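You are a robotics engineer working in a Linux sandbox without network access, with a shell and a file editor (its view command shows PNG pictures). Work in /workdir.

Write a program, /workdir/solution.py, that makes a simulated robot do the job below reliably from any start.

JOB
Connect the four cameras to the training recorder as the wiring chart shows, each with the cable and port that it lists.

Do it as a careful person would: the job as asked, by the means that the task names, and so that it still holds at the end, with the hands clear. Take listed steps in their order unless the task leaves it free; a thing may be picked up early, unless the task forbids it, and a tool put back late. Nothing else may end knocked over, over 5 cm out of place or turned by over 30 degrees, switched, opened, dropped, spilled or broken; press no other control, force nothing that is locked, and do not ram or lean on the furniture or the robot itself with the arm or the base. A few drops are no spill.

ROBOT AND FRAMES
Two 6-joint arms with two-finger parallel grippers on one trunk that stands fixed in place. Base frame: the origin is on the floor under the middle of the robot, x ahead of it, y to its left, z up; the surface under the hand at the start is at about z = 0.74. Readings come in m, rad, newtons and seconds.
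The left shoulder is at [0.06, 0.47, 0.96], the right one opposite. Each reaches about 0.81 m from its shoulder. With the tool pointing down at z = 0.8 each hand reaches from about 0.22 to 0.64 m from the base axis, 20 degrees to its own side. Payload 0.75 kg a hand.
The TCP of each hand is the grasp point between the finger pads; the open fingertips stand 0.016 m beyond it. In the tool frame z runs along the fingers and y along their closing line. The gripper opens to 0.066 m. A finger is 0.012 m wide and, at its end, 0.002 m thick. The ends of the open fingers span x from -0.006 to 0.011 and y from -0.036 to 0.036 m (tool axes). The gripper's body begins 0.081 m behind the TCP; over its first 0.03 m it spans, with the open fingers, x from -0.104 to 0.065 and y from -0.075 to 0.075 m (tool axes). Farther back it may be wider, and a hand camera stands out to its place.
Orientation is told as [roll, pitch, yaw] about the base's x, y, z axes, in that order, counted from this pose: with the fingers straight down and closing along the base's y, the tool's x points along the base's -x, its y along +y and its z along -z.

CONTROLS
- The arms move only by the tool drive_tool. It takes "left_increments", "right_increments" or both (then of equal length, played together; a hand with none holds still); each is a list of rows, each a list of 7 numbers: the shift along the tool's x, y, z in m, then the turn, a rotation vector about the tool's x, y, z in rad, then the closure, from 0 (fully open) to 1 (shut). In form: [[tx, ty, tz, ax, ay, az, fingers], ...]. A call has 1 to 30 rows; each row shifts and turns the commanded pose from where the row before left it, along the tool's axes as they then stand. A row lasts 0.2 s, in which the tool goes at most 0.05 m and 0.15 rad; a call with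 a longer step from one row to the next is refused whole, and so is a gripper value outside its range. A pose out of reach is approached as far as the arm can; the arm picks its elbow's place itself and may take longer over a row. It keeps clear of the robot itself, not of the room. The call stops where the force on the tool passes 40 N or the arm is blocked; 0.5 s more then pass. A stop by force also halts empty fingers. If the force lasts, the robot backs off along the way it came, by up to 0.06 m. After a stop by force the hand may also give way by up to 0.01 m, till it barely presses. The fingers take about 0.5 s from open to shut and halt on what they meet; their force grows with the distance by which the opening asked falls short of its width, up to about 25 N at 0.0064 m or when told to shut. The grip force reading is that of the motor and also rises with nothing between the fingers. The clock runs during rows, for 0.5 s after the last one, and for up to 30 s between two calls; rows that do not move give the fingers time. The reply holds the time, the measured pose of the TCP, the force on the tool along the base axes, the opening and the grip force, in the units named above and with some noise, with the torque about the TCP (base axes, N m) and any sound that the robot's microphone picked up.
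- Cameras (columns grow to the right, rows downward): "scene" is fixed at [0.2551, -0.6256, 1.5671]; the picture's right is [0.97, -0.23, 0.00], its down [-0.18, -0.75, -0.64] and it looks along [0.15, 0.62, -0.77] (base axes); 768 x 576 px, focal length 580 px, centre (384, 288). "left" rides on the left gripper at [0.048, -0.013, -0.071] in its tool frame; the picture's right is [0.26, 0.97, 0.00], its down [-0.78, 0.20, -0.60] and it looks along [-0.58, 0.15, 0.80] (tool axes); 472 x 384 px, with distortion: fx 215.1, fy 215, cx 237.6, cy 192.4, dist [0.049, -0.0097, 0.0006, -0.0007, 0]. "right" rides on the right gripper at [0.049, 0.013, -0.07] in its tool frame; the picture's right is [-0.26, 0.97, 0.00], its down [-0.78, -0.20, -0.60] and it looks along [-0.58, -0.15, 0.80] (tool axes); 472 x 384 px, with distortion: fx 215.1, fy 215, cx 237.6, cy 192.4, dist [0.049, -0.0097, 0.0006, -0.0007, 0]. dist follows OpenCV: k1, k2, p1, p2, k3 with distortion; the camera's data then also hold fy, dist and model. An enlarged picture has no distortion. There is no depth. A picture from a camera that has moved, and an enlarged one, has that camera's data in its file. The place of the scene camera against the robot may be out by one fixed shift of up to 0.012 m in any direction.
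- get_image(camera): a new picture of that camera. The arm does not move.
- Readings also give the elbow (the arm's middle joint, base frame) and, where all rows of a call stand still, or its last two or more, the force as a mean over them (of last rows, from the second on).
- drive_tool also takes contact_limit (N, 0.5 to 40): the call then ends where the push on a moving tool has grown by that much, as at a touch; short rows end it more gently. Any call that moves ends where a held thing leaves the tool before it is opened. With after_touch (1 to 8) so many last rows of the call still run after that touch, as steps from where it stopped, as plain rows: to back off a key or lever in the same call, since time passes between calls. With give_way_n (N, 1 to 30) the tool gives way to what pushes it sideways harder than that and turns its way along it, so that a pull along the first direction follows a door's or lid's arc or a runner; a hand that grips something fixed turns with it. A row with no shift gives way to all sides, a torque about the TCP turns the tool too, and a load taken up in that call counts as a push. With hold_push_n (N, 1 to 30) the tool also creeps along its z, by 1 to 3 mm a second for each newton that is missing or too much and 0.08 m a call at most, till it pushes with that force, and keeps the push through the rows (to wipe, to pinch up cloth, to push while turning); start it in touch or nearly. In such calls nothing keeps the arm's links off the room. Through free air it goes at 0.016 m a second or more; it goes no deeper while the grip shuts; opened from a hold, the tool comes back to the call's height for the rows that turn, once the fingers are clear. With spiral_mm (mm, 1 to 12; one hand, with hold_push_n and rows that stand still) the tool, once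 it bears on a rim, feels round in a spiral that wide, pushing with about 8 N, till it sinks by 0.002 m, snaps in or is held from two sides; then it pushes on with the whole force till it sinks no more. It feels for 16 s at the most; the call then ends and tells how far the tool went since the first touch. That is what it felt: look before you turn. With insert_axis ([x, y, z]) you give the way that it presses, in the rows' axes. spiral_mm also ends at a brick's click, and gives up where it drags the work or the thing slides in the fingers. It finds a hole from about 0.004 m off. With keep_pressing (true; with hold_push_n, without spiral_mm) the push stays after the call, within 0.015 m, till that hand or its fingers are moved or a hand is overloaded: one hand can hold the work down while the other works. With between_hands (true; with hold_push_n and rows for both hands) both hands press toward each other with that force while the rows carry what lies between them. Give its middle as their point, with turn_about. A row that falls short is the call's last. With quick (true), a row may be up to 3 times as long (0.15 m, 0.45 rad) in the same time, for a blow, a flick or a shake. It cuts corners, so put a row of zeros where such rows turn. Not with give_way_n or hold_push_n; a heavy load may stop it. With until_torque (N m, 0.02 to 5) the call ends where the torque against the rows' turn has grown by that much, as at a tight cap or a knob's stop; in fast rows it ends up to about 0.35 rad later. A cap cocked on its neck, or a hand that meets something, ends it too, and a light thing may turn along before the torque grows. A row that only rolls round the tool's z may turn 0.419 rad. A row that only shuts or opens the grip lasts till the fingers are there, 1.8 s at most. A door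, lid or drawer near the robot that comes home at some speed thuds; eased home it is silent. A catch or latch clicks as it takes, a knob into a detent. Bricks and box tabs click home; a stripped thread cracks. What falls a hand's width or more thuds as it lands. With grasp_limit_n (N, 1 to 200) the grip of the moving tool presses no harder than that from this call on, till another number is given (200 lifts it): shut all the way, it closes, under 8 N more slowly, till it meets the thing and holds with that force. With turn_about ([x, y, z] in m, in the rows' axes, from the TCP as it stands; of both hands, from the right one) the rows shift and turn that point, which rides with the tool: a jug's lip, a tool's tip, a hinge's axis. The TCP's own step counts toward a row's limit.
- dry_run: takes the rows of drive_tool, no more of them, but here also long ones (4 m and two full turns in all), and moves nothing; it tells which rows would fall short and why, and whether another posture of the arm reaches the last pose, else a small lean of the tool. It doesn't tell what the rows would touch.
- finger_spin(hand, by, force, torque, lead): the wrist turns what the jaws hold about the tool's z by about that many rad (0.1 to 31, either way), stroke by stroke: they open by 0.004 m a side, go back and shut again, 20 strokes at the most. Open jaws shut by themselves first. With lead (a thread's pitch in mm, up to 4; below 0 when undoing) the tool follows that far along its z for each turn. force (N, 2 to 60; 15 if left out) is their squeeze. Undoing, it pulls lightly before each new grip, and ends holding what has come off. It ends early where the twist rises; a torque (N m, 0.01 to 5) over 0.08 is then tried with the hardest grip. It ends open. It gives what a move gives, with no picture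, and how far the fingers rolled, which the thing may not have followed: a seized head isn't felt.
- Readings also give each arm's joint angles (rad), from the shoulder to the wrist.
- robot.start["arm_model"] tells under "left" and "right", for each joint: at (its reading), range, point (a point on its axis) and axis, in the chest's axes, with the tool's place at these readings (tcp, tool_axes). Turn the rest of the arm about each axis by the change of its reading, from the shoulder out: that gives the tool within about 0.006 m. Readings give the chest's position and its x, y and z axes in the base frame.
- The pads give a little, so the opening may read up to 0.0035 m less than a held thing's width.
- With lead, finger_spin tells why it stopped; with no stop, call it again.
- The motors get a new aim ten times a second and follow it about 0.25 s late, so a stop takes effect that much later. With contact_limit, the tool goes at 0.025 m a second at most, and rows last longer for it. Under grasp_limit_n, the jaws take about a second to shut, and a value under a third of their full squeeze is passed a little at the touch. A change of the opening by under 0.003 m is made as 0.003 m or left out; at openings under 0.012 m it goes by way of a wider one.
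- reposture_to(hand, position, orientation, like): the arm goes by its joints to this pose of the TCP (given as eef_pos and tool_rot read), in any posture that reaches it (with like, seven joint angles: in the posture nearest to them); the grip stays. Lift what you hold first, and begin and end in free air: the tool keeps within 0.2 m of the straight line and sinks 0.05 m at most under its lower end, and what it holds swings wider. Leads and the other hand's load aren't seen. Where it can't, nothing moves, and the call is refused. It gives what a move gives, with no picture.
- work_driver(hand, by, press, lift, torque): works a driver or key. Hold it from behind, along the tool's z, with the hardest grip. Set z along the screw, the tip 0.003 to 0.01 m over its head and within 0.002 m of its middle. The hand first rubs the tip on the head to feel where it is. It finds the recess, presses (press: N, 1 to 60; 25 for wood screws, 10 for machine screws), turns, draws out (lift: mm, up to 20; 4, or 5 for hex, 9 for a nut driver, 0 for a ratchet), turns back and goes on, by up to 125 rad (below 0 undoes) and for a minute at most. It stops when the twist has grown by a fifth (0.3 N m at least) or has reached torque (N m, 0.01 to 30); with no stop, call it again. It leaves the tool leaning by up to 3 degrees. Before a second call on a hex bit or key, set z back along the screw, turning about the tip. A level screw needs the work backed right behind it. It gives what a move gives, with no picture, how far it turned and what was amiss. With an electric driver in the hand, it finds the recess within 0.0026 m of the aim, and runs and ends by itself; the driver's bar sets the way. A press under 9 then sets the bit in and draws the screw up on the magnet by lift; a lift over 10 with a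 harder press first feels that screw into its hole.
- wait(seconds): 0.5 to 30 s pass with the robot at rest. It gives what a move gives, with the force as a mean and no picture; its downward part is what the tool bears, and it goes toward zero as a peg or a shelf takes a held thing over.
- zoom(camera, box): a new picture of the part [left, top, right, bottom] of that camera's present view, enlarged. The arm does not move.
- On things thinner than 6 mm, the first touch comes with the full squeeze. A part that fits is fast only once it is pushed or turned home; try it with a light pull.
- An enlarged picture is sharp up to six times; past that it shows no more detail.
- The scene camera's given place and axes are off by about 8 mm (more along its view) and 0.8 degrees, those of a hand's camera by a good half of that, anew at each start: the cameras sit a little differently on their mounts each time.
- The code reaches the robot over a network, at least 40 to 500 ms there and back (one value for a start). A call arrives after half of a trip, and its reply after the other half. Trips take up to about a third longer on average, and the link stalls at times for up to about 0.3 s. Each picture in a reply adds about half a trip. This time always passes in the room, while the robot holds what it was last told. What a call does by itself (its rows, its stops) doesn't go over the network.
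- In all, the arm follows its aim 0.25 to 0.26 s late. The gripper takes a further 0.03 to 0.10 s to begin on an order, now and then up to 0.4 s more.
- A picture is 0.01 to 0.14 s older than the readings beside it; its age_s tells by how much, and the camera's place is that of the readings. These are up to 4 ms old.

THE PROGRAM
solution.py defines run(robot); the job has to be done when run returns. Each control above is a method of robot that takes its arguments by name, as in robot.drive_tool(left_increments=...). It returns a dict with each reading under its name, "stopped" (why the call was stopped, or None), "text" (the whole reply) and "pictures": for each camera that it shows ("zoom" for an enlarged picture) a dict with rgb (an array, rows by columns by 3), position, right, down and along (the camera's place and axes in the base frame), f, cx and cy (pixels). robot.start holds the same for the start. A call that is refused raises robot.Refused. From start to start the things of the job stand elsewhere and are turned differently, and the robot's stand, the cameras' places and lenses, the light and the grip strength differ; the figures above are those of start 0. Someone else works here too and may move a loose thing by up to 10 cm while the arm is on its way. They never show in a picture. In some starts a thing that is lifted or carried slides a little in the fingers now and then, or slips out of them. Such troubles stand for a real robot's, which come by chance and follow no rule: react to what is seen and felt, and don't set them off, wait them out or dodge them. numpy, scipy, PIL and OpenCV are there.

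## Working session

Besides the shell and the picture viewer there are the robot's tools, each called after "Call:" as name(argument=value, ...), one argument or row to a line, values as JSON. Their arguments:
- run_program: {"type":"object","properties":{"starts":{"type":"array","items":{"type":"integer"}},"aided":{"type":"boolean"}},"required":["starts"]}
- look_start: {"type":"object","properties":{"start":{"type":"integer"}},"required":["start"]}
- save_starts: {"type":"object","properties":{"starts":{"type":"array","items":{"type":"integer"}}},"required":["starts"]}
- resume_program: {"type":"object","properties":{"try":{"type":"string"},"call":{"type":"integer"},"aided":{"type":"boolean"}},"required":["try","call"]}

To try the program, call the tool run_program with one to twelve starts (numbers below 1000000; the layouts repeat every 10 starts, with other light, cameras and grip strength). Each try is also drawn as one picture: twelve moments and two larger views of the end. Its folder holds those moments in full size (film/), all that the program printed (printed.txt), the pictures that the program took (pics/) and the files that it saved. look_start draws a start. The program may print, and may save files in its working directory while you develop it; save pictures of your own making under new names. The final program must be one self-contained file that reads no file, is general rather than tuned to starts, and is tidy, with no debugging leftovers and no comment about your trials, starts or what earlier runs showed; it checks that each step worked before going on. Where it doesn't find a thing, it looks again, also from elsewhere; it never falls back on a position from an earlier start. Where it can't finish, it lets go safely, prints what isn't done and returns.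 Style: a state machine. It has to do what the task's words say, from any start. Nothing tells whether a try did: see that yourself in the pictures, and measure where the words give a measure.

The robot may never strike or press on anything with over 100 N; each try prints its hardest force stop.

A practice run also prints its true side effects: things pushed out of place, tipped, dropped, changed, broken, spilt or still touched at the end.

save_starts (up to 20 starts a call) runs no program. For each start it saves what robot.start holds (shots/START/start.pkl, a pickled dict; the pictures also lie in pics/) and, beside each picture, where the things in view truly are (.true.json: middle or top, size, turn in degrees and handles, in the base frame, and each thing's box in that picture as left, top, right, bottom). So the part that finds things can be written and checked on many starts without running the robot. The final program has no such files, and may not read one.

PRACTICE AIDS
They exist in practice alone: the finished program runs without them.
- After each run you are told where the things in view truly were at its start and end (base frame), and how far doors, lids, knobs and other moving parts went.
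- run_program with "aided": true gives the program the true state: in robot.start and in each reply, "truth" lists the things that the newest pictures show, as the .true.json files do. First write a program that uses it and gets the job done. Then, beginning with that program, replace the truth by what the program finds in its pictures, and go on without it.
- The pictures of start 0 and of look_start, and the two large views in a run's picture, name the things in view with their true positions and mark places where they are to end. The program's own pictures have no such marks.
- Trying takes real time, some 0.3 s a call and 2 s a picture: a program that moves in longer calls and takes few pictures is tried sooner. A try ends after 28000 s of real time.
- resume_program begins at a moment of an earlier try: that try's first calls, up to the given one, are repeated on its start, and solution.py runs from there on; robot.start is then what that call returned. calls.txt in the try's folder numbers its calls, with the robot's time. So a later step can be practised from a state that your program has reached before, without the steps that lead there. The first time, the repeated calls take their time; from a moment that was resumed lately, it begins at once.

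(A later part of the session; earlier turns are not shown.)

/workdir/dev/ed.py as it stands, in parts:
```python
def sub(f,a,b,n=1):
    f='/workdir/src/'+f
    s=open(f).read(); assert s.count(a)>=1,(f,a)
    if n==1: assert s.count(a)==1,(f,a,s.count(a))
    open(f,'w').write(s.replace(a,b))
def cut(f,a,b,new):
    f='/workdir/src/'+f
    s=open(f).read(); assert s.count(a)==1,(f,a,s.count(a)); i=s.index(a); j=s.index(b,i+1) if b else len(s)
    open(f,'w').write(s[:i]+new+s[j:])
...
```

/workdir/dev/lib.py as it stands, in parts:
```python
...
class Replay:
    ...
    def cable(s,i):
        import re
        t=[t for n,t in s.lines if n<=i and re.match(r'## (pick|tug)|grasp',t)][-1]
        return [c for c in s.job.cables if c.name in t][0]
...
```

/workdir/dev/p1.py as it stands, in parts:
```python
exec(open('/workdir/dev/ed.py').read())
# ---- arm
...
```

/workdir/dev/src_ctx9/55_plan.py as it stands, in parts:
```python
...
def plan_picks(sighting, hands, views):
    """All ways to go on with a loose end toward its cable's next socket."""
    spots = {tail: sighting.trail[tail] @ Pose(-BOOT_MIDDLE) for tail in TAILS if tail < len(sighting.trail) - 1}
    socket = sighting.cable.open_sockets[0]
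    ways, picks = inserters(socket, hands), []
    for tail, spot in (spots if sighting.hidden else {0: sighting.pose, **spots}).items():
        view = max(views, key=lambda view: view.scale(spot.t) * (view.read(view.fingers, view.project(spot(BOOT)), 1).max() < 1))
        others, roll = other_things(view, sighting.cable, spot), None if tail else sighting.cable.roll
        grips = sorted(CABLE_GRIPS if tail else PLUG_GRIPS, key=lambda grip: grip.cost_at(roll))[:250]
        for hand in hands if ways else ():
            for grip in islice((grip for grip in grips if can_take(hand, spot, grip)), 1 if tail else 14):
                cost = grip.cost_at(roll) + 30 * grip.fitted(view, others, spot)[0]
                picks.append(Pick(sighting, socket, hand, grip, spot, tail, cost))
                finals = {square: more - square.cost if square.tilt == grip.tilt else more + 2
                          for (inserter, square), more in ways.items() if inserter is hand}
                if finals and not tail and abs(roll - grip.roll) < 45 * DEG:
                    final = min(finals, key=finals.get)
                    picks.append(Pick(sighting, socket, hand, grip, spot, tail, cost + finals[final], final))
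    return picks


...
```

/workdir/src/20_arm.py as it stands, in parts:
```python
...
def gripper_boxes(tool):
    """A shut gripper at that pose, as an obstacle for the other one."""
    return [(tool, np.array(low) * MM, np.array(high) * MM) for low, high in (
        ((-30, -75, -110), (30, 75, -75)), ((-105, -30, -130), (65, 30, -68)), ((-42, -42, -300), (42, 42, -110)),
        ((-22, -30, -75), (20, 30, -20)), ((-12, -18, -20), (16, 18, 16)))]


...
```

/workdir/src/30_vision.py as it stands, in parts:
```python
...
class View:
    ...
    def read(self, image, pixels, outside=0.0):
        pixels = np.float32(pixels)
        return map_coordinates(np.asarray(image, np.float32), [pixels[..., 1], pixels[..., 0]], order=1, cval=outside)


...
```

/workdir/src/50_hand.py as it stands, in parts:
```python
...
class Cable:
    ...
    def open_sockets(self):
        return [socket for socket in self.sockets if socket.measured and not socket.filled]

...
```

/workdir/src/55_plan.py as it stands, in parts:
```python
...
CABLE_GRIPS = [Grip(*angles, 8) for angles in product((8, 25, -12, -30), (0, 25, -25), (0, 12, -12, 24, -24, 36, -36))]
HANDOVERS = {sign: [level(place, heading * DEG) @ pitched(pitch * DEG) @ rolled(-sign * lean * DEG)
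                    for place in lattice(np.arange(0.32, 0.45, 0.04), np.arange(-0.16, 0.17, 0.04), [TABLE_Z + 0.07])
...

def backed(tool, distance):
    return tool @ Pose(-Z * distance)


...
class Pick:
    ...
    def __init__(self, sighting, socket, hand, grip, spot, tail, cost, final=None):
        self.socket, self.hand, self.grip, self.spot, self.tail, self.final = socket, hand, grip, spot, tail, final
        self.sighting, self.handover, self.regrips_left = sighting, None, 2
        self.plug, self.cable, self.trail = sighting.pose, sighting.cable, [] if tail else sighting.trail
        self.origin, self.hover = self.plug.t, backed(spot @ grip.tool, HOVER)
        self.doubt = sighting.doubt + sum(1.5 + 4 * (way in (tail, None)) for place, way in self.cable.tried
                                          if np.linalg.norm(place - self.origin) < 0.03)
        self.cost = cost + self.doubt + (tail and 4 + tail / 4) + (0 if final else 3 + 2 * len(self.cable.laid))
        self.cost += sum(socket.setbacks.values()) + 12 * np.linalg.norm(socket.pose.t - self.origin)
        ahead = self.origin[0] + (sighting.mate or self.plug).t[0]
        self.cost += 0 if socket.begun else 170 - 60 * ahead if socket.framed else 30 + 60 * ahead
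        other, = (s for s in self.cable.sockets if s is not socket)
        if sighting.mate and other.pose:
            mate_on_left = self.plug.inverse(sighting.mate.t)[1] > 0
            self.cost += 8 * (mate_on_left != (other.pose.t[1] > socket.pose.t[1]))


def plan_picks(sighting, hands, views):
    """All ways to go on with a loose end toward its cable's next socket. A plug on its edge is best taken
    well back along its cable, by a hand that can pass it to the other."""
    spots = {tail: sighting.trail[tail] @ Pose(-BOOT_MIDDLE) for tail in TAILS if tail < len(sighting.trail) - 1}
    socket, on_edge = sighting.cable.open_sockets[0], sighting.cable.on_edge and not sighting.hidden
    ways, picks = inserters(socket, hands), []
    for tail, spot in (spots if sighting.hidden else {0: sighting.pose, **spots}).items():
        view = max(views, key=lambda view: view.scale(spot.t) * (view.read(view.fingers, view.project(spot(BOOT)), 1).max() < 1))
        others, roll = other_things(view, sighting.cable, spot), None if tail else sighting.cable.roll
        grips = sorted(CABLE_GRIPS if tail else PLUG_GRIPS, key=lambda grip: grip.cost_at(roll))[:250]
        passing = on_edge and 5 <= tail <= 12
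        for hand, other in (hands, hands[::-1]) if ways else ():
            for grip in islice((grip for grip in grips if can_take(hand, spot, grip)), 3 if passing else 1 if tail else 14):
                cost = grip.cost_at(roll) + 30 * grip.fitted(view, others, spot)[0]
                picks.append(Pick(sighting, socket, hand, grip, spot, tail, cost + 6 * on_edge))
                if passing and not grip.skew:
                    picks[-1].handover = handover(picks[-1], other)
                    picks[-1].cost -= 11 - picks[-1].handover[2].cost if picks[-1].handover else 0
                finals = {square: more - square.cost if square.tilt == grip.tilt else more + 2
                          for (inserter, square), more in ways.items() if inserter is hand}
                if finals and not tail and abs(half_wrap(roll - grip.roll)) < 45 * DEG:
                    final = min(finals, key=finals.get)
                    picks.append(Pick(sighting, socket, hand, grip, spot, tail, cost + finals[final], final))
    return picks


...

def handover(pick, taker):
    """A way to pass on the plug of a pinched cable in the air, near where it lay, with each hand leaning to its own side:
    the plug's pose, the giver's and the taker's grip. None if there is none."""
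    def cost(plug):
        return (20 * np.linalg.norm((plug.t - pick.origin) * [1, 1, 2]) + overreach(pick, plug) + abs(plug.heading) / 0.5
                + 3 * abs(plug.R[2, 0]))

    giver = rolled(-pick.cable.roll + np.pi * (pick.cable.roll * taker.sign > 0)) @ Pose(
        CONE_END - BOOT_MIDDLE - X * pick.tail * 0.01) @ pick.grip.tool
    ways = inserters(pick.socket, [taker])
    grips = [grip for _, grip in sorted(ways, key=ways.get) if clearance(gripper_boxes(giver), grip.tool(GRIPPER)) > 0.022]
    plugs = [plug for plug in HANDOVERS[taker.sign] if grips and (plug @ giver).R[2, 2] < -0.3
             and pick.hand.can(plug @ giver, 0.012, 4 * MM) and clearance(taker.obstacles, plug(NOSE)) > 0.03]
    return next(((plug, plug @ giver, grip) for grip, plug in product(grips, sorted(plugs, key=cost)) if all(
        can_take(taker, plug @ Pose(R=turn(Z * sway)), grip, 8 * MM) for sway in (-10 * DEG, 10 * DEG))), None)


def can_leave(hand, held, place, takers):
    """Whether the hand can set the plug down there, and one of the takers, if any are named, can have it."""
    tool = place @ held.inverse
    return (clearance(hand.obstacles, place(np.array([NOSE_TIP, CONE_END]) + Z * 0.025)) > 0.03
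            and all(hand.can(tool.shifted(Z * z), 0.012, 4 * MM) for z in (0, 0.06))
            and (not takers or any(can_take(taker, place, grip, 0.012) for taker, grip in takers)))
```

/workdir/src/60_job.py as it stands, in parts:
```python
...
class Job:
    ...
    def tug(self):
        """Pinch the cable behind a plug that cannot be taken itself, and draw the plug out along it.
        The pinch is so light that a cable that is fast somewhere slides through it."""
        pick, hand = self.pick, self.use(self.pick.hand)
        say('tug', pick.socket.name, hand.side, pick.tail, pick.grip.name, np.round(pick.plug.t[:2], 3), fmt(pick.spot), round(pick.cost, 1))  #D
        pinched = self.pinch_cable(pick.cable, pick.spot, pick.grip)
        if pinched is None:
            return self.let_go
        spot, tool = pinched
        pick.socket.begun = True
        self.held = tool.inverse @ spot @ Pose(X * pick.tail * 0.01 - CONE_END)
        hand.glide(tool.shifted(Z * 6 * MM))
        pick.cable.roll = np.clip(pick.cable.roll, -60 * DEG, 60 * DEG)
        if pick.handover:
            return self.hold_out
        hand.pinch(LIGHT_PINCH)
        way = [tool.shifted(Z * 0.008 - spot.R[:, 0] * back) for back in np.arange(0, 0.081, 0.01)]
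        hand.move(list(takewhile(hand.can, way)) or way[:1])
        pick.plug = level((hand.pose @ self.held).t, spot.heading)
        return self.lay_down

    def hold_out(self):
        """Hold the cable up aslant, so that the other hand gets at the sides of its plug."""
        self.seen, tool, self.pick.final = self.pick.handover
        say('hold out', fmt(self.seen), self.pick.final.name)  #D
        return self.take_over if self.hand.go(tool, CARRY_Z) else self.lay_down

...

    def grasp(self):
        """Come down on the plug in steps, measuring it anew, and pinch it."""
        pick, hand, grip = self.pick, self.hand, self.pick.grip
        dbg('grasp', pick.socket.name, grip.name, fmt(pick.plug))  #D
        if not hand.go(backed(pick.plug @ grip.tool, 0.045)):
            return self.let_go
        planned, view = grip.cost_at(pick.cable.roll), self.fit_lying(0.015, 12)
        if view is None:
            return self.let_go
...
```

```bash
cd /workdir && cat src/50_hand.py src/20_arm.py | head -c 29000
```

```text
# ---------------------------------------------------------------- hands and what they see

def zoom_box(picture, local, factor):
    """The box that enlarges a camera's view around a point given in its own axes."""
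    size = np.array(picture['rgb'].shape[1::-1])
    middle = local[:2] / max(local[2], 0.01) * picture['f'] + [picture['cx'], picture['cy']]
    corner = np.clip(middle - size / factor / 2, 0, size - size / factor)
    return [float(value) for value in (*corner, *(corner + size / factor))]


class Hand(Arm):
    """An arm with the camera that rides on its gripper."""

    def __init__(self, robot, side, readings):
        super().__init__(robot, side, readings)
        self.lens = robot.start['pictures'][side]
        self.mount = self.pose.inverse @ View(self.lens).camera
        self.offset, self.finger_share, self.tilt, self.white = Pose(), 0.6, np.zeros(3), np.ones(3)
        self.obstacles = [STAND]

    @property
    def eye(self):
        """Where the camera really is on the tool."""
        return Pose(R=turn(self.tilt)) @ self.mount @ self.offset

    def can(self, pose, gap=4 * MM, spare=0.0):
        """Whether the tool reaches the pose and stays clear of everything there.
        The robot itself keeps it off the stand, going by the readings."""
        q = self.posture(pose, spare)
        return (q is not None and clearance(self.obstacles, pose(GRIPPER)) > gap
                and clearance([STAND], self.chain.forward(q - self.bias)[0](GRIPPER)) > gap + 4 * MM)

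    def route(self, q, goal, height):
        """Poses that rise to that height or more, swing over and come down on the goal; None if there are none."""
        start = self.chain.forward(q)[0]
        lowest = max(height, min(start.t[2], goal.t[2]))
        floor = min(lowest, max(height, TABLE_Z + 0.1)) - 0.012
        for z in lowest + np.arange(0, 0.3, 0.025):
            up, over = (pose.shifted(Z * max(0, z - pose.t[2])) for pose in (start, goal))
            rise = start.line_to(up, 0.02, 0.1) if up.t[2] > start.t[2] else []
            fall = over.line_to(goal, 0.02, 0.1) if over.t[2] > goal.t[2] else []
            first, last = self.chain.track(q, rise), self.posture(over, -5 * MM)
            if first is None or last is None or rise and not self.can(up, -1, -5 * MM):
                continue
            way = self.chain.swing(first[-1], last)
            gap = min(0.02, *(clearance(self.obstacles, pose(LADEN_GRIPPER)) - 2 * MM for pose in (up, over)))
            if all(pose.t[2] > floor and clearance(self.obstacles, pose(LADEN_GRIPPER)) > gap for pose in way):
                return rise + way + fall
        return None

    def go(self, goal, height=0.0):
        """Travel to the goal, by way of an easy pose if need be; True if the tool got there."""
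        if not self.can(goal, 0, -5 * MM):
            dbg('no route: bad goal', fmt(goal))  #D
            return False
        way = self.route(self.joints, goal, height)
        for y, z in ((0.2, 0.86), (0.3, 0.92), (0.15, 1.0)):
            if way is None:
                via = tool_pose([0.35, y * self.sign, z])
                legs = self.route(self.joints, via, height), self.route(self.posture(via), goal, height)
                way = legs[0] + legs[1] if all(legs) else None
        if way is None: dbg('no route', fmt(self.pose), fmt(goal))  #D
        return way is not None and self.move(way) and self.pose.distance(goal)[0] < 0.02

    def look(self, point, factor):
        """An enlarged picture around a point, with the fingers marked in it."""
        box = zoom_box(self.lens, (self.pose @ self.eye).inverse(point), factor)
        view = View(self.robot.zoom(camera=self.side, box=box)['pictures']['zoom'], self.white)
        view.angles = self.angles_for(view.camera @ self.mount.inverse)
        view.tool = self.chain.forward(view.angles + self.bias)[0]
        view.camera = view.tool @ self.eye
        near, far = (view.mask(view.tool(finger_corners(side, self.width - 0.8 * MM, 55 * MM)))
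                     for side in (-self.sign, self.sign))
        view.near_finger, view.fingers = grow(near, 2), grow(near | far, 2)
        return view

    def vantage(self, point, distance, slope, heading=0.0, lean=0.0):
        """The tool's pose from which the camera sees a point just clear of the fingertips, along
        a line that rises by slope from straight down and leans toward the arm's own side."""
        tool = tool_pose(np.zeros(3), heading, slope - 13 * DEG)
        tool = tool.shifted(-tool_pose(point, heading, slope).R[:, 2] * distance - tool(self.mount.t))
        return Pose(point, turn(-X * self.sign * lean)) @ tool

    def close_vantages(self, point, wish=0):
        """Poses from which to look closely at a socket there, first those that face the wished way (degrees)."""
        ways = lattice([0.15, 0.18, 0.21], [48, 40, 32, 56], [0, 15, -15, 30, -30])
        for distance, slope, heading in sorted(ways, key=lambda way: np.abs(way - [0.15, 48, wish]) @ [30, 0.08, 0.08]):
            pose = self.vantage(point, distance, slope * DEG, heading * DEG)
            if self.can(pose, 0.012) and self.posture(pose)[4] > 0.25:
                yield pose

    def calibrate(self):
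        """Over the bare bench: find where the camera sits against the fingertips, and its tint.
        True if the fingers' outline fits well."""
        view = self.look(self.pose(Z * TIP_Z), 1.6)
        guesses = lattice([-7, 0, 7], [-7, 0, 7], [-14, -7, 0, 7, 14]) * MM @ view.camera.R.T
        best = max((fit_edges(view, finger_model(self.width), view.tool.shifted(guess), [8 * MM] * 3 + [0.4 * DEG] * 3,
                              (20, 14, 9, 5, 3, 2), view.tool) for guess in guesses), key=lambda fit: fit.share)
        dbg('fingers', best.count, round(best.share, 2))  #D
        if best.share > self.finger_share:
            self.offset, self.finger_share = self.mount.inverse @ best.pose.inverse @ view.camera, best.share
        bench = view.rgb[~view.fingers & (view.grey > 80) & (view.rgb.max(2) < 245) & (view.saturation < 0.3)]
        if len(bench) > 1000:
            self.white = self.white * np.median(bench / bench.mean(1, keepdims=True), 0)
        return best.share > 0.93


# ---------------------------------------------------------------- the things of the job

COLOUR_NAMES = {'red': 0, 'orange': 25, 'yellow': 55, 'green': 135, 'blue': 215, 'purple': 265, 'pink': 320}


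class Socket:
    """A socket that the chart names."""

    def __init__(self, name, mark, framed, cable):
        self.name, self.mark, self.framed, self.cable = name, mark, framed, cable
        self.pose, self.measured = None, False
        self.begun, self.filled, self.setbacks = False, False, {'left': 0, 'right': 0}

    @property
    def boxes(self):
        """The device around the socket, and the plug in it."""
        pose = level(np.r_[self.pose.t[:2], SOCKET_Z], self.pose.heading)
        plug = [(pose, [-0.045, -0.007, -0.007], [0, 0.007, 0.006])] * self.filled
        if self.framed:
            return plug + [(pose, [0, -0.076, -1], [0.2, 0.076, 0.025])]
        return plug + [(pose, [0, -0.049, -1], [0.12, 0.049, 0.039]), (pose, [0.002, -0.04, 0], [0.12, 0.04, 0.09]),
                       (pose, [-0.008, -0.036, 0.06], [0.14, 0.036, 0.118])]


class Cable:
    """A row of the chart: a cable, known by its hue, and its two sockets."""

    def __init__(self, row, hues):
        camera, self.hue, port = row
        gaps = wrap(np.array(hues) - self.hue) / 2
        self.hues = (gaps[gaps < -1e-6].max(initial=-35 * DEG), gaps[gaps > 1e-6].min(initial=35 * DEG))
        self.name = min(COLOUR_NAMES, key=lambda name: abs(wrap(COLOUR_NAMES[name] * DEG - self.hue)))
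        self.sockets = [Socket(f"the {self.name} cable's camera", camera, False, self),
                        Socket(f"the {self.name} cable's recorder port", port, True, self)]
        self.roll, self.tried, self.laid = 0.0, [], []

    @property
    def open_sockets(self):
        return [socket for socket in self.sockets if socket.measured and not socket.filled]

    @property
    def twisted(self):
        """Whether its loose plug would roll over when let go."""
        return abs(self.roll) > 22 * DEG

    @property
    def on_edge(self):
        """Whether it would roll too far for fingers to reach its sides on the bench."""
        return abs(self.roll) > 64 * DEG

    @property
    def seats(self):
        return [socket.pose for socket in self.sockets if socket.filled]

    def pixels(self, view):
        offset = np.angle(view.chroma * np.exp(-1j * self.hue))
        return view.coloured & (offset > self.hues[0]) & (offset < self.hues[1])


def identify_sockets(view, sockets, faces, reach):
    """Those of the sockets that show near the given faces, each known by its mark: {socket: pose}."""
    found = {}
    for framed in {socket.framed for socket in sockets}:
        places = [place for face in faces for place in match_sockets(view, face, framed, view.fingers, reach, 0.6 * MM)]
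        tried = []
        for score, pose in sorted(places, key=lambda place: -place[0]):
            pixel, scale = view.project(pose.t), view.scale(pose.t)
            if any(np.linalg.norm(pixel - other) < 8 * MM * scale for other in tried):
                continue
            tried.append(pixel)
            fit = fit_edges(view, socket_model(framed, view.fingers), pose, [0.04] * 3 + [0.06] * 3, (5, 4, 3, 3, 2, 2))
            if fit.share < 0.6:
                continue
            kin = [socket for socket in sockets if socket.framed == framed]
            mark = socket_mark(view, fit.pose, framed)
            if mark is not None:
                kin.sort(key=lambda socket: -(socket.mark @ mark))
                if kin[0].mark @ mark > max(0.6, kin[1].mark @ mark + 0.15):
                    found.setdefault(kin[0], fit.pose)
            elif score > 0.85 and not framed:
                for socket in kin:
                    if socket.pose and np.linalg.norm(socket.pose.t - fit.pose.t) < 0.045:
                        found.setdefault(socket, fit.pose)
    return found


class Sight:
    """A socket's pose as a hand's camera saw it, and how far off (m, rad) that is likely to be."""

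    def __init__(self, hand, view, socket, pose, shift, angle):
        self.hand, self.angles, self.socket, self.seen = hand, view.angles, socket, view.camera.inverse @ pose
        self.doubt = np.repeat([shift, angle], 3)

    @property
    def pose(self):
        return self.hand.chain.forward(self.angles + self.hand.bias)[0] @ self.hand.eye @ self.seen


def reconcile(hands, sights):
    """Find the joints' bias, the cameras' tilt and the sockets' poses that explain the sights best,
    given that all sockets are level, at one height, and face much the same way."""
    sockets = list(dict.fromkeys(sight.socket for sight in sights))
    count, first = len(sockets), 9 * len(hands)
    values = np.concatenate([np.r_[hand.bias, hand.tilt] for hand in hands]
                            + [np.r_[socket.pose.t[:2], socket.pose.heading] for socket in sockets])
    prior = block_diag(np.diag(np.tile([1 / 2.5] * 6 + [1 / 0.5] * 3, len(hands))),
                       np.kron(np.eye(count) - 1 / count, [0, 0, 1 / 0.7])) / DEG
    for tolerance in (1000, 20, 6, 3, 2, 2):
        slopes, misses = [prior], [prior @ values]
        for sight in sights:
            h, s = 9 * hands.index(sight.hand), first + 3 * sockets.index(sight.socket)
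            tool, J = sight.hand.chain.forward(sight.angles + sight.hand.bias)
            seen, slope = tool @ sight.hand.eye @ sight.seen, np.zeros((6, len(values)))
            slope[:, h:h + 6], slope[3:, h + 6:h + 9], slope[[0, 1, 5], [s, s + 1, s + 2]] = J, tool.R, -1
            slope[:3, h:h + 9] += np.cross(slope[3:, h:h + 9].T, seen.t - tool.t).T
            miss = np.r_[seen.t - [*values[s:s + 2], SOCKET_Z], turn_vector(seen.R @ turn(-Z * values[s + 2]))]
            weight = 1 / np.hypot(sight.doubt, miss / tolerance)
            slopes.append(slope * weight[:, None])
            misses.append(miss * weight)
        values = values - np.linalg.lstsq(np.vstack(slopes), np.concatenate(misses), rcond=None)[0]
        for hand, errors in zip(hands, values[:first].reshape(-1, 9)):
            hand.bias, hand.tilt = errors[:6], errors[6:]
    for socket, (x, y, heading) in zip(sockets, values[first:].reshape(-1, 3)):
        socket.pose = level([x, y, SOCKET_Z], heading)
    dbg('reconciled', len(sights), 'rms', round(float(np.sqrt(np.mean(np.square(misses[1:])))), 2), 'last', np.round(miss / np.repeat([MM, DEG], 3), 1), np.round(np.r_[sight.hand.bias, sight.hand.tilt] / DEG, 1))  #D


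# ---------------------------------------------------------------- arms

FULL_OPENING, FULL_SQUEEZE = 0.066, 200
JOINTS = [0, 1, 3, 4, 5, 6]
UPPER_ARM, UPPER_ARM_LEAN, FOREARM, WRIST_TO_TCP = 0.3059, 0.196, 0.3, 0.1997
LONGEST_REACH = 0.597
JOINT_STIFFNESS = np.array([172, 200, 270, 50, 100, 42])


class Chain:
    """Kinematics of one arm."""

    def __init__(self, model, chest):
        self.zero = np.array(model['at'])[JOINTS]
        self.limits = np.array(model['range'])[JOINTS]
        self.points = chest(np.array(model['point'])[JOINTS])
        self.axes = unit(np.array(model['axis'])[JOINTS] @ chest.R.T)
        self.tool = chest @ Pose(model['tcp'], orthonormal(np.array(model['tool_axes']).T))
        self.shoulder = self.points[1]

    def forward(self, q):
        """The tool's pose and its Jacobian."""
        R, t, axes, points = np.eye(3), np.zeros(3), [], []
        for axis, point, angle in zip(self.axes, self.points, q - self.zero):
            axes.append(R @ axis)
            points.append(R @ point + t)
            joint = turn(axis * angle)
            t, R = t + R @ (point - joint @ point), R @ joint
        tool = Pose(t, R) @ self.tool
        return tool, np.vstack([np.cross(axes, tool.t - np.array(points)).T, np.transpose(axes)])

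    def solve(self, pose, q):
        """The joint angles near q that give the pose, or None."""
        for _ in range(30):
            tool, J = self.forward(q)
            error = np.r_[pose.t - tool.t, turn_vector(pose.R @ tool.R.T)]
            if np.abs(error).max() < 1e-5:
                return q
            step = np.linalg.solve(J.T @ J + 1e-6 * np.eye(6), J.T @ error)
            q = q + step * min(1.0, 0.4 / np.abs(step).max())
        return None

    def elbow_up(self, pose, spare):
        """The joint angles for the pose, or None if it is out of easy reach or needs the wrist nearly straight."""
        x, y, z = pose(-Z * WRIST_TO_TCP) - self.shoulder
        length, azimuth, slope = np.linalg.norm([x, y, z]), np.arctan2(y, x), np.arctan2(np.hypot(x, y), z)
        if length > LONGEST_REACH - spare or np.hypot(x, y) < 0.12:
            return None
        upper = slope - np.arccos((UPPER_ARM ** 2 + length ** 2 - FOREARM ** 2) / (2 * UPPER_ARM * length))
        fore = slope + np.arccos((FOREARM ** 2 + length ** 2 - UPPER_ARM ** 2) / (2 * FOREARM * length))
        R, way = (turn(Z * azimuth) @ turn(Y * fore)).T @ pose.R, np.sign(self.axes[0, 2])
        q = np.array([way * azimuth, upper - UPPER_ARM_LEAN, fore - upper + UPPER_ARM_LEAN,
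                      way * np.arctan2(R[1, 2], R[0, 2]), np.arccos(np.clip(R[2, 2], -1, 1)),
                      way * np.arctan2(R[2, 1], -R[2, 0])])
        return q if q[4] > 0.08 and abs(q[3]) < 1.6 + 0.8 * q[4] else None

    def track(self, q, poses):
        """The joint angles from q on through the poses, or None."""
        path = [q]
        for pose in poses:
            path.append(self.solve(pose, path[-1]))
            if path[-1] is None:
                return None

    def swing(self, start, goal):
        """The tool's poses while all joints turn evenly from start to goal."""
        poses = [self.forward(q)[0] for q in np.linspace(start, goal, 7)]
        length, angle = 6 * np.max([a.distance(b) for a, b in zip(poses, poses[1:])], 0)
        count = int(max(length / 0.04, angle / 0.13, np.abs(goal - start).max() / 0.15)) + 1
        return [self.forward(q)[0] for q in np.linspace(start, goal, count + 1)[1:]]


class Arm:
    """One arm with its gripper. Its joints are soft and stick within a band around their aim,
    so a fine move leads each joint by the edge of that band, and by more where it has to push.
    The joints really stand at their readings plus bias; the aim is told in terms of the readings."""

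    def __init__(self, robot, side, readings):
        self.robot, self.side, self.readings = robot, side, readings
        self.sign = 1 if side == 'left' else -1
        chest = Pose(readings['chest position'], np.array(readings['chest axes']).T)
        self.chain = Chain(readings['arm_model'][side], chest)
        self.aim, self.bias = self.read_pose, np.zeros(6)
        self.closure = float(np.clip(1 - self.width / FULL_OPENING, 0, 1))
        self.upper_edge = np.array([3, 5, 7, 3, 0, 2]) * 1e-3
        self.shoulder_play = 0.074
        self.strain, self.heard = np.zeros(6), ''

    @property
    def read_pose(self):
        R = Rotation.from_euler('xyz', self.readings[self.side + '_tool_rot']).as_matrix()
        return Pose(self.readings[self.side + '_eef_pos'], R @ FINGERS_DOWN)

    def angles_for(self, read_pose):
        """The joints' readings that go with a pose near the present one."""
        rough = np.array(self.readings[self.side + '_joint angles'])[JOINTS]
        fine = self.chain.solve(read_pose, rough)
        return rough if fine is None else fine

    @property
    def joints(self):
        return self.angles_for(self.read_pose) + self.bias

    @property
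    def pose(self):
        return self.chain.forward(self.joints)[0]

    @property
    def width(self):
        return self.readings[self.side + '_width']

    @property
    def lead(self):
        """How far each joint's aim is ahead of the joint."""
        return self.angles_for(self.aim) - self.angles_for(self.read_pose)

    def posture(self, pose, spare=0.0):
        """The joint angles for the pose, or None if it leaves too little to spare of the reach or a joint's range."""
        q = self.chain.elbow_up(pose, spare)
        room = -1 if q is None else ((q - self.bias - self.chain.limits.T) * [[1], [-1]]).min()
        return q if room > 0.06 + 10 * spare else None

    def lever(self, q):
        return max(0.25, abs(self.chain.forward(q)[1][2, 1]))

    def band(self, q):
        """The width of each joint's band; the shoulder's grows with the arm's weight on it."""
        return np.array([0.005, self.shoulder_play * self.lever(q), 0.011, 0.004, 0.005, 0.004])

    def aim_for(self, q):
        return self.chain.forward(q - self.bias + self.strain)[0]

    def drive(self, aims, rest=0, **options):
        """Pass through the aims, then rest for some rows; True if nothing stopped the arm."""
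        aims = [pose for a, b in zip([self.aim] + aims, aims) for pose in a.line_to(b, 0.045, 0.14)]
        aims += (aims[-1:] or [self.aim]) * rest
        for first in range(0, len(aims), 30):
            rows = []
            for aim in aims[first:first + 30]:
                step = np.round(self.aim.step_to(aim), 4)
                rows.append([*map(float, step), self.closure])
                self.aim = self.aim.nudged(step)
            reply = self.robot.drive_tool(**{self.side + '_increments': rows}, **options)
            self.readings.update(reply)
            self.heard += reply.get('heard') or ''
            if reply['stopped'] or 'out of reach' in reply['text'] or self.aim.distance(self.read_pose)[0] > 0.06:
                self.aim, self.strain = self.read_pose, np.zeros(6)
                return False
        return True

    def open_to(self, width, rest=3):
        self.closure = round(float(np.clip(1 - width / FULL_OPENING, 0, 1)), 3)
        self.drive([], rest)

    def pinch(self, force=FULL_SQUEEZE):
        self.closure = 1.0
        self.drive([], 5, grasp_limit_n=force)

    def relax(self):
        """Stop pushing: aim each joint at the middle of its band."""
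        q, self.strain = self.joints, np.zeros(6)
        self.drive([self.aim_for(q + self.upper_edge - self.band(q) / 2)], 1)

    def follow(self, poses, force=np.zeros(3), at=np.zeros(3), rest=1):
        """Pass through the poses, pushing with a force at a point of the tool.
        Gives the joints' planned path, or None if the arm was stopped."""
        path, aims = self.chain.track(self.joints, poses), []
        if path is None:
            return None
        lead = np.clip(self.lead - self.strain, self.upper_edge - self.band(path[0]), self.upper_edge)
        tool, J = self.chain.forward(path[0])
        self.strain = J.T @ np.r_[force, np.cross(tool.R @ at, force)] / JOINT_STIFFNESS
        for step, q in zip(np.diff(path, axis=0), path[1:]):
            before, lead = lead, np.where(np.abs(step) > 2e-4, self.upper_edge - (step < 0) * self.band(q), lead)
            if not aims and np.abs(lead - before).max() > 0.02:
                aims.append(self.aim_for(path[0] + lead))
            aims.append(self.aim_for(q + lead))
        return path if self.drive(aims, rest) else None

    def move(self, poses):
        """Follow the poses through free air, and learn from where the joints come to rest."""
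        path = self.follow(poses)
        if path is not None:
            self.learn_band(path)
        return path is not None

    def glide(self, goal, stride=0.012):
        return self.move(self.pose.line_to(goal, stride, 0.08))

    def learn_band(self, path):
        """A joint that has surely moved one way at last rests at that edge of its band."""
        q, lead, steps = self.joints, self.lead, np.diff(path, axis=0)
        way, band = np.sign(steps[-1]), self.band(q)
        onward = np.cumprod(steps[::-1] * way > -2e-4, axis=0)
        run = (steps[::-1] * way * onward).sum(0)
        sure = (run > 0.004 + band / 3) | (onward[-1] > 0) & (run > 1e-3) & ((q - path[0]) * way > 2e-3)
        edge = np.where(sure, lead + (way < 0) * band, np.clip(self.upper_edge, lead, lead + band))
        if sure[1] and way[1] < 0:
            self.shoulder_play = np.clip(self.shoulder_play - 0.6 * (edge - self.upper_edge)[1] / self.lever(q), 0.03, 0.13)
            edge[1] = self.upper_edge[1]
        self.upper_edge = np.clip(self.upper_edge + 0.75 * (edge - self.upper_edge), -0.05, 0.05)

    def place(self, goal, tolerance=1.2 * MM, tries=3):
        """Bring the tool's reading close to the goal; False if something stops it."""
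        for _ in range(tries):
            if not self.glide(goal):
                return False
            length, angle = self.pose.distance(goal)
            if length < tolerance and angle < tolerance * 20:
                break
        return True


# ---------------------------------------------------------------- keeping clear

def lattice(xs, ys, zs):
    return np.stack(np.meshgrid(xs, ys, zs), -1).reshape(-1, 3)


GRIPPER_BODY = np.vstack([
    lattice([-30, 30], np.linspace(-75, 75, 7), [-75, -110]),
    lattice([-95], [-28, 0, 28], [-105]), lattice([-105], [-28, 0, 28], [-130]), lattice([-62], [-20, 20], [-90]),
    lattice([65], [-25, 0, 25], [-68, -92]), lattice([-42, 42], [-42, 0, 42], [-150, -200, -240])]) * MM
GRIPPER = np.vstack([GRIPPER_BODY] + [
    lattice([-2 - 0.331 * up, 8 + 0.209 * up], [-14 - 0.43 * up, 14 + 0.43 * up], [16 - up]) * MM for up in range(0, 57, 7)])
LADEN_GRIPPER = np.vstack([GRIPPER, [-0.02, 0, 0.024]])
STAND_X = 0.168
STAND_FOOT = np.array([0.165, 0, 0.76])
STAND = (Pose(), [-1, -1, 0], [STAND_X, 1, 0.89])


def gripper_boxes(tool):
    """A shut gripper at that pose, as an obstacle for the other one."""
    return [(tool, np.array(low) * MM, np.array(high) * MM) for low, high in (
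        ((-30, -75, -110), (30, 75, -75)), ((-105, -30, -130), (65, 30, -68)), ((-42, -42, -300), (42, 42, -110)),
        ((-22, -30, -75), (20, 30, -20)), ((-12, -18, -20), (16, 18, 16)))]


def clearance(boxes, points):
    """How far the points stay out of the boxes, each given by a pose and two corners."""
    gaps = []
    for pose, low, high in boxes:
        local = (points - pose.t) @ pose.R
        gaps.append(np.maximum(low - local, local - high).max(1).min())
    return min(gaps)
```

View /workdir/runs/049_start133/pics/000_scene.png

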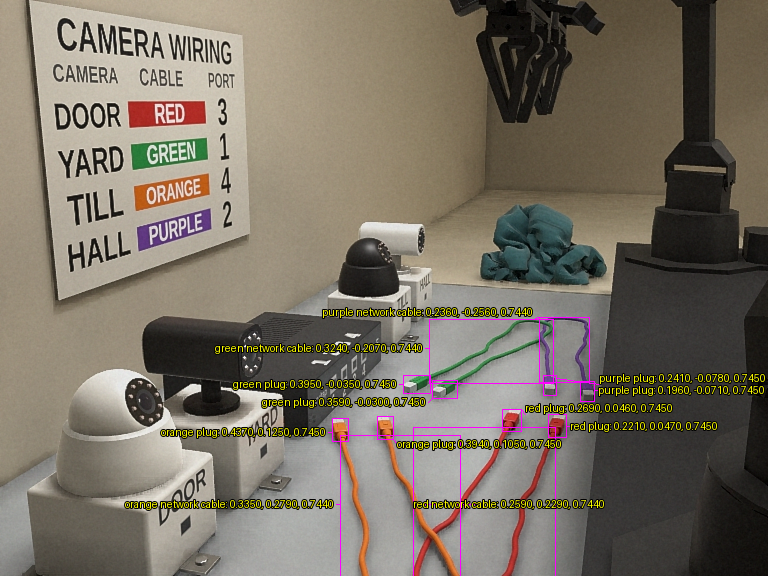

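```bash
cd /workdir && diff -r dev/src_ctx11a src | grep -c '^[<>]'; cat dev/brief.py; cat dev/cap.py dev/xcommon.py dev/logwrap.py | head -120; df -h /workdir | tail -1
```

```text
195
import sys,glob,re
for d in sorted(glob.glob(f'/workdir/runs/{sys.argv[1]}*')):
    lo=int(sys.argv[2]) if len(sys.argv)>2 else 0; hi=int(sys.argv[3]) if len(sys.argv)>3 else 1e9
    print('==',d.split('/')[-1]); cur=''; 
    for l in open(d+'/dbg.txt'):
        if not l.startswith('['): continue
        n=int(l[1:l.index(']')]); t=l[l.index(']')+1:].strip()
        if not lo<=n<=hi: continue
        t=re.sub(r"the (\w)\w+ cable's (?:recorder )?(\w)\w+",lambda m:m.group(1).upper()+m.group(2),t); t=re.sub(r'\s+',' ',t).replace('[ ','[').replace(', ',',').replace('0.','.').replace('left','L').replace('right','R').replace('direct','d').replace('relay0','r')
        if t.startswith('## pick') or t.startswith('## tug'):
            t=re.sub(r'\[[^\]]*\] ypr \[(\S+) [^\]]*\]',r'\1',t); t=re.sub(r' \S+$','',t)
            if cur: print(cur)
            cur=f'{n} '+t[3:].replace('pick ','')
        elif t.startswith('## lay'): cur+=' >'+re.sub(r'## lay down\s*(back)?\s*\[(\S+) (\S+) \S+\s*\] ypr \[(\S+) .*',r'\1(\2\3\4)',t)
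        elif t.startswith('## home'): cur+=' HOME'
        elif t.startswith('## let go'): pass
        elif t.startswith('## regrip'): cur+=' RG'
        elif t.startswith('##'): cur+=' '+t[3:]
        elif t.startswith('[stopped'): cur+=' !stop'
        elif 'out of reach' in t: cur+=' !short'
        elif t.startswith('no route'): cur+=' !route'
        elif t.startswith('-- grasp'): cur+=' g'
        elif t.startswith('-- lift'): cur+=' l'
        elif t.startswith('-- enter'): cur+=' e'
        elif t.startswith('-- inspect'): cur+=' INSPECT'
        elif t.startswith('tug width'): cur+=' w'+t.split()[2]
    print(re.sub(r'( !route)+',' !route',cur))
TIME_CAP=2200


def overlay(view,name,plugs=(),socket=None,S=1.5):
    im=cv2.resize(np.uint8(np.clip(view.rgb,0,255)),None,fx=S,fy=S,interpolation=cv2.INTER_CUBIC)
    px=lambda P:np.int32(((view.project(P)+0.5)*S-0.5)*16)
    for plug in plugs:
        for s in(BOOT,CONE,NOSE): cv2.polylines(im,[cv2.convexHull(px(plug(s)))],True,(0,0,255),1,cv2.LINE_AA,4)
    if socket is not None:
        for sz in(HOLE,HOLE+2*RIM): cv2.polylines(im,[px(socket(np.array([l[0] for l in rectangle(sz)])))],True,(255,0,0),1,cv2.LINE_AA,4)
    cv2.imwrite(name+'.jpg',im[::-1,::-1,::-1])
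def fmt(p): return f'{np.round(p.t*1e3,1)} ypr {np.round(Rotation.from_matrix(p.R).as_euler("ZYX",degrees=True),1)}'


# ---- development wrapper
import pickle as _pk, time as _tm, io as _io, glob as _gl, copy as _cp, os as _os
np.set_printoptions(precision=3,suppress=True,linewidth=250,legacy='1.25')
class _Log:
    def __init__(s,r): s.r=r; s.start=r.start; s.Refused=r.Refused; s.log=[]; s.base=0; s.snaps={}
    def __getattr__(s,n):
        if n.startswith('__'): raise AttributeError(n)
        f=getattr(s.r,n)
        def g(**k):
            try: o=f(**k)
            except s.Refused as e:
                dbg('REFUSED',n,e); raise
            q={a:b for a,b in o.items() if a not in('pictures','text')}
            q['pictures']={c:{**p,'rgb':cv2.imencode('.png',p['rgb'])[1].tobytes()} for c,p in o.get('pictures',{}).items()}
            s.log.append((n,'',k,q))
            if o.get('stopped'): dbg('   [stopped]',o['stopped'][:150])
            for l in o.get('text','').split('\n'):
                if any(w in l for w in('sound','heard','click','thud','microphone','short','reach')): dbg('   [text]',l[:200])
            return o
        return g
_LOG=None
def _n(): return _LOG.base+len(_LOG.log) if _LOG else 0
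def dbg(*a):
    with open('dbg.txt','a') as f: print(f'[{_n()}]',*a,file=f)
def say(*a): dbg('##',*a)
def shot(view,name,*plugs,socket=None):
    _os.makedirs('v',exist_ok=True); overlay(view,f'v/{_n():04d}_{name}',plugs,socket)
def checkpoint(job,state):
    dbg('--',state.__name__,'t',round(job.hand.readings['time_s']),'cpu',round(_tm.process_time()))
    if state.__name__ in('survey','inspect'):
        keep=job.views,job.pick; job.views,job.pick=[],None
        for h in job.hands: h.robot=None
        rd=job.hand.readings; rd.pop('pictures',None)
        _LOG.snaps[_n()]=(state.__name__,_flat(job))
        for h in job.hands: h.robot=_LOG
        job.views,job.pick=keep
class _P(_pk.Pickler):
    def persistent_id(s,o): return o.__name__ if isinstance(o,type) and o.__name__ in globals() and globals()[o.__name__] is o and o.__module__==Job.__module__ else None
    def reducer_override(s,o):
        if type(o).__module__==Job.__module__ and not isinstance(o,type): return (object.__new__,(type(o),),o.__dict__)
        return NotImplemented
class _U(_pk.Unpickler):
    def persistent_load(s,n): return globals()[n]
def _flat(o):
    b=_io.BytesIO(); _P(b).dump(o); return b.getvalue()
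_run=run
def run(robot):
    global _LOG
    _LOG=r=_Log(robot)
    try:
        if 'RESUME' in globals():
            for RES in RESUME:
                start,log,snaps=_pk.load(open(_gl.glob(f'/workdir/runs/{RES[0]}*')[0]+'/log.pkl','rb'))
                if abs(_U(_io.BytesIO(snaps[RES[1]][1])).load().hand.readings['time_s']-robot.start['time_s'])<1.5: break
            else: raise SystemExit('no snapshot')
            r.start=start; r.base=RES[1]; name,flat=snaps[RES[1]]
            job=Job(r); old=_U(_io.BytesIO(flat)).load(); job.__dict__.update(old.__dict__)
            for h in job.hands:
                h.robot=r
                if isinstance(h.offset,np.ndarray): h.offset=Pose(h.offset)
            state=getattr(job,name)
            if 'resumed' in globals(): state=resumed(job) or None
            while state:
                checkpoint(job,state); state=state()
        else: _run(r)
    finally: _pk.dump((r.start,r.log,r.snaps),open('log.pkl','wb'))
/dev/vda        252G  2.7G   79G   4% /
```

```bash
cd /workdir && cp -r src dev/src_handover && cat > /tmp/e.py <<'EOF'
exec(open('/workdir/dev/ed.py').read())
cut(J,"    def hold_out(self):","    def grasp(self):","")
sub(J,"""        if pick.handover:
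            return self.hold_out
""","")
sub(J,"""    @property
    def other(self):
        return self.hands[self.hand is self.hands[0]]

""","")
cut(P,"HANDOVERS = {","\n\ndef backed","")
cut(P,"def handover(pick, taker):","def can_leave","")
sub(P,"self.sighting, self.handover, self.regrips_left = sighting, None, 2","self.sighting, self.regrips_left = sighting, 2")
sub(P,'''    """All ways to go on with a loose end toward its cable's next socket. A plug on its edge is best taken
    well back along its cable, by a hand that can pass it to the other."""''','''    """All ways to go on with a loose end toward its cable's next socket."""''')
sub(P,"socket, on_edge = sighting.cable.open_sockets[0], sighting.cable.on_edge and not sighting.hidden","socket = sighting.cable.open_sockets[0]")
sub(P,"""        passing = on_edge and 5 <= tail <= 12
        for hand, other in (hands, hands[::-1]) if ways else ():""","""        for hand in hands if ways else ():""")
sub(P,"3 if passing else 1 if tail else 14","1 if tail else 14")
sub(P,"""cost + 6 * on_edge))
                if passing and not grip.skew:
                    picks[-1].handover = handover(picks[-1], other)
                    picks[-1].cost -= 11 - picks[-1].handover[2].cost if picks[-1].handover else 0
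""","""cost))
""")
cut(A,"def gripper_boxes(tool):","def clearance","")
EOF
cat dev/ed.py; python3 /tmp/e.py; grep -n "on_edge\|handover\|gripper_boxes" src/*.py; sed -n '/^CABLE_GRIPS/,/^def at_socket/p' src/55_plan.py; diff -r dev/src_ctx11a src | head -150
```

```text
def sub(f,a,b,n=1):
    f='/workdir/src/'+f
    s=open(f).read(); assert s.count(a)>=1,(f,a)
    if n==1: assert s.count(a)==1,(f,a,s.count(a))
    open(f,'w').write(s.replace(a,b))
def cut(f,a,b,new):
    f='/workdir/src/'+f
    s=open(f).read(); assert s.count(a)==1,(f,a,s.count(a)); i=s.index(a); j=s.index(b,i+1) if b else len(s)
    open(f,'w').write(s[:i]+new+s[j:])
A,V,M,H,P,J='20_arm.py','30_vision.py','40_models.py','50_hand.py','55_plan.py','60_job.py'
src/50_hand.py:154:    def on_edge(self):
src/60_job.py:372:        if self.tries_left >= 0 and (grip.cost_at(pick.cable.roll) > planned + 3 or pick.cable.on_edge and abs(grip.roll) < 40 * DEG):
CABLE_GRIPS = [Grip(*angles, 8) for angles in product((8, 25, -12, -30), (0, 25, -25), (0, 12, -12, 24, -24, 36, -36))]


def backed(tool, distance):
    return tool @ Pose(-Z * distance)


def at_socket(socket_pose, held, depth, aside=0.0, up=0.0):
diff -r dev/src_ctx11a/10_geometry.py src/10_geometry.py
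35a36,40
> def half_wrap(angle):
>     """The same for things that look alike after half a turn."""
>     return wrap(2 * angle) / 2
> 
> 
diff -r dev/src_ctx11a/20_arm.py src/20_arm.py
221c221
< GRIPPER = np.vstack([
---
> GRIPPER_BODY = np.vstack([
224,225c224,226
<     lattice([65], [-25, 0, 25], [-68, -92]), lattice([-42, 42], [-42, 0, 42], [-150, -200, -240]),
<     *(lattice([-2 - 0.331 * up, 8 + 0.209 * up], [-14 - 0.43 * up, 14 + 0.43 * up], [16 - up]) for up in range(0, 57, 7))]) * MM
---
>     lattice([65], [-25, 0, 25], [-68, -92]), lattice([-42, 42], [-42, 0, 42], [-150, -200, -240])]) * MM
> GRIPPER = np.vstack([GRIPPER_BODY] + [
>     lattice([-2 - 0.331 * up, 8 + 0.209 * up], [-14 - 0.43 * up, 14 + 0.43 * up], [16 - up]) * MM for up in range(0, 57, 7)])
diff -r dev/src_ctx11a/40_models.py src/40_models.py
70c70
< def on_edge(roll):
---
> def rise_for(roll):
77c77
<     return wrap(2 * np.arctan2(plug.R[2, 1], plug.R[2, 2])) / 2
---
>     return half_wrap(np.arctan2(plug.R[2, 1], plug.R[2, 2]))
202,203c202,207
< def fit_plug(view, cable, rough, shift, span):
<     """Measure a loose plug within shift (m) and span (degrees) of a rough pose. It may be rolled, or rest on cables."""
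---
> def fit_plug(view, cable, rough, shift, span, earlier=None):
>     """Measure a loose plug within shift (m) and span (degrees) of a rough pose. It may be rolled, or rest on cables;
>     an earlier measurement of it is one more guess."""
>     def fitted(pose):
>         return fit_edges(view, model, pose, [0.01] * 3 + [0.2, 0.08, 0.2], (10, 7, 5, 3, 2, 2))
> 
209,210c213
<             fit = fit_edges(view, model, pose @ pitched(pitch) @ rolled(roll * DEG),
<                             [0.01] * 3 + [0.2, 0.08, 0.2], (10, 7, 5, 3, 2, 2))
---
>             fit = fitted(pose @ pitched(pitch) @ rolled(roll * DEG))
213a217,219
>     if earlier and np.linalg.norm(earlier.t - rough.t) < 0.06:
>         score, pose = match_plug(view, evidence, earlier, max(shift, 0.01))
>         best = max([best] + [fitted(pose)] * (score > 0.45), key=lambda fit: fit.count)
335c341
<         slants.append(wrap(2 * angle * DEG) / 2)
---
>         slants.append(half_wrap(angle * DEG))
diff -r dev/src_ctx11a/50_hand.py src/50_hand.py
148a149,158
>     def twisted(self):
>         """Whether its loose plug would roll over when let go."""
>         return abs(self.roll) > 22 * DEG
> 
>     @property
>     def on_edge(self):
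>         """Whether it would roll too far for fingers to reach its sides on the bench."""
>         return abs(self.roll) > 64 * DEG
> 
>     @property
diff -r dev/src_ctx11a/55_plan.py src/55_plan.py
13c13
<         self.tilt, self.roll, self.square = tilt, roll * DEG, skew == 0 and roll == 0
---
>         self.tilt, self.skew, self.roll, self.square = tilt, skew, roll * DEG, skew == 0 and roll == 0
27c27
<         return self.cost + (askew / (14 * DEG)) ** 1.3 + 3 * (abs(roll - self.roll) > 45 * DEG) + 20 * (askew > 24 * DEG)
---
>         return self.cost + (askew / (14 * DEG)) ** 1.3 + 3 * (abs(half_wrap(roll - self.roll)) > 45 * DEG) + 20 * (askew > 24 * DEG)
34c34
<         middle += closing * closing[2] * (on_edge(roll) - height - tips[:, 2].mean()) / (1 - closing[2] ** 2)
---
>         middle += closing * closing[2] * (rise_for(roll) - height - tips[:, 2].mean()) / (1 - closing[2] ** 2)
50c50
<     (25, 32, 40, 21, 17, 8, -5, -20, -35), (0, 15, -15, 30, -30, 42, -42, 54, -54), (0, 9, -9, 17, -17, 26, -26, 35, -35, 44, -44))
---
>     (25, 32, 40, 21, 17, 8, -5, -20, -35), (0, 15, -15, 30, -30, 42, -42, 54, -54), (0, 9, -9, 17, -17, 26, -26, 35, -35, 44, -44, 53, -53, 62, -62))
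83c83,84
<     return all(hand.can(backed(plug @ grip.tool, distance), 3 * MM + spare, spare) for distance in (0, 0.04, HOVER))
---
>     return ((plug @ grip.tool)(GRIPPER_BODY)[:, 2].min() > TABLE_Z + 8 * MM
>             and all(hand.can(backed(plug @ grip.tool, distance), 3 * MM + spare, spare) for distance in (0, 0.04, HOVER)))
199c200
<         self.regrips_left = 2
---
>         self.sighting, self.regrips_left = sighting, 2
229c230
<                 if finals and not tail and abs(roll - grip.roll) < 45 * DEG:
---
>                 if finals and not tail and abs(half_wrap(roll - grip.roll)) < 45 * DEG:
251a253,258
> def overreach(pick, place):
>     """The cost of taking the plug so far from its cable's seated end that it might pull on that."""
>     return sum(100 * max(0, np.linalg.norm(place.t - seat.t) - max(0.45, np.linalg.norm(pick.origin - seat.t)))
>                for seat in pick.cable.seats)
> 
> 
259,261c266,267
<                 + 30 * max(0, 0.11 - np.linalg.norm(pull)) + 120 * max(0, 0.04 - room(place)) + curl * min(curl, 3)
<                 + sum(100 * max(0, np.linalg.norm(place.t - seat.t) - 0.45) for seat in pick.cable.seats)
<                 + sum(40 * max(0, 0.08 - np.linalg.norm(place.t - earlier)) for earlier in pick.cable.laid))
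---
>                 + (30 + 60 * abs(pick.cable.roll)) * max(0, 0.12 - np.linalg.norm(pull)) + 120 * max(0, 0.04 - room(place)) + curl * min(curl, 3)
>                 + overreach(pick, place) + sum(40 * max(0, 0.08 - np.linalg.norm(place.t - earlier)) for earlier in pick.cable.laid))
diff -r dev/src_ctx11a/60_job.py src/60_job.py
23c23
<         self.pick = self.held = self.target = None
---
>         self.pick = self.seen = self.held = self.target = None
121c121
<         fit = fit_plug(view, cable, rough, shift, span)
---
>         fit = fit_plug(view, cable, rough, shift, span, self.seen)
126,127c126,127
<         cable.roll = roll_of(fit.pose)
<         flat = level(fit.pose(BOOT_MIDDLE) - Z * on_edge(cable.roll), fit.pose.heading) @ Pose(-BOOT_MIDDLE)
---
>         self.seen, cable.roll = fit.pose, roll_of(fit.pose)
>         flat = level(fit.pose(BOOT_MIDDLE) - Z * rise_for(cable.roll), fit.pose.heading) @ Pose(-BOOT_MIDDLE)
135a136
>         pick.sighting.pose = flat
189c190
<         best = np.clip(roll, -35 * DEG, 35 * DEG)
---
>         best = np.clip(roll, -35 * DEG, 35 * DEG) * (abs(roll) < 60 * DEG)
308c309
<         """Hover over the plug, and plan again from the closer view."""
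---
>         """Hover over the plug, and find it in the closer view."""
320,323c321,331
<         for sighting in sightings:
<             measured = self.measure_loose(sighting.pose, 4, 5 * MM, 4)
<             sighting.pose = measured[1] if measured else sighting.pose
<         picks = self.plan(sightings)
---
>         if not sightings:
>             pick.tail = None
>             return self.let_go
>         pick.sighting, measured = sightings[0], self.measure_loose(sightings[0].pose, 4, 5 * MM, 4)
>         if measured:
>             pick.sighting.pose = measured[1]
>         return self.choose
> 
>     def choose(self):
>         """Choose the hand and the grip by what has just been seen of the plug."""
>         pick, hand, picks = self.pick, self.hand, self.plan([self.pick.sighting])
327,328c335,336
```

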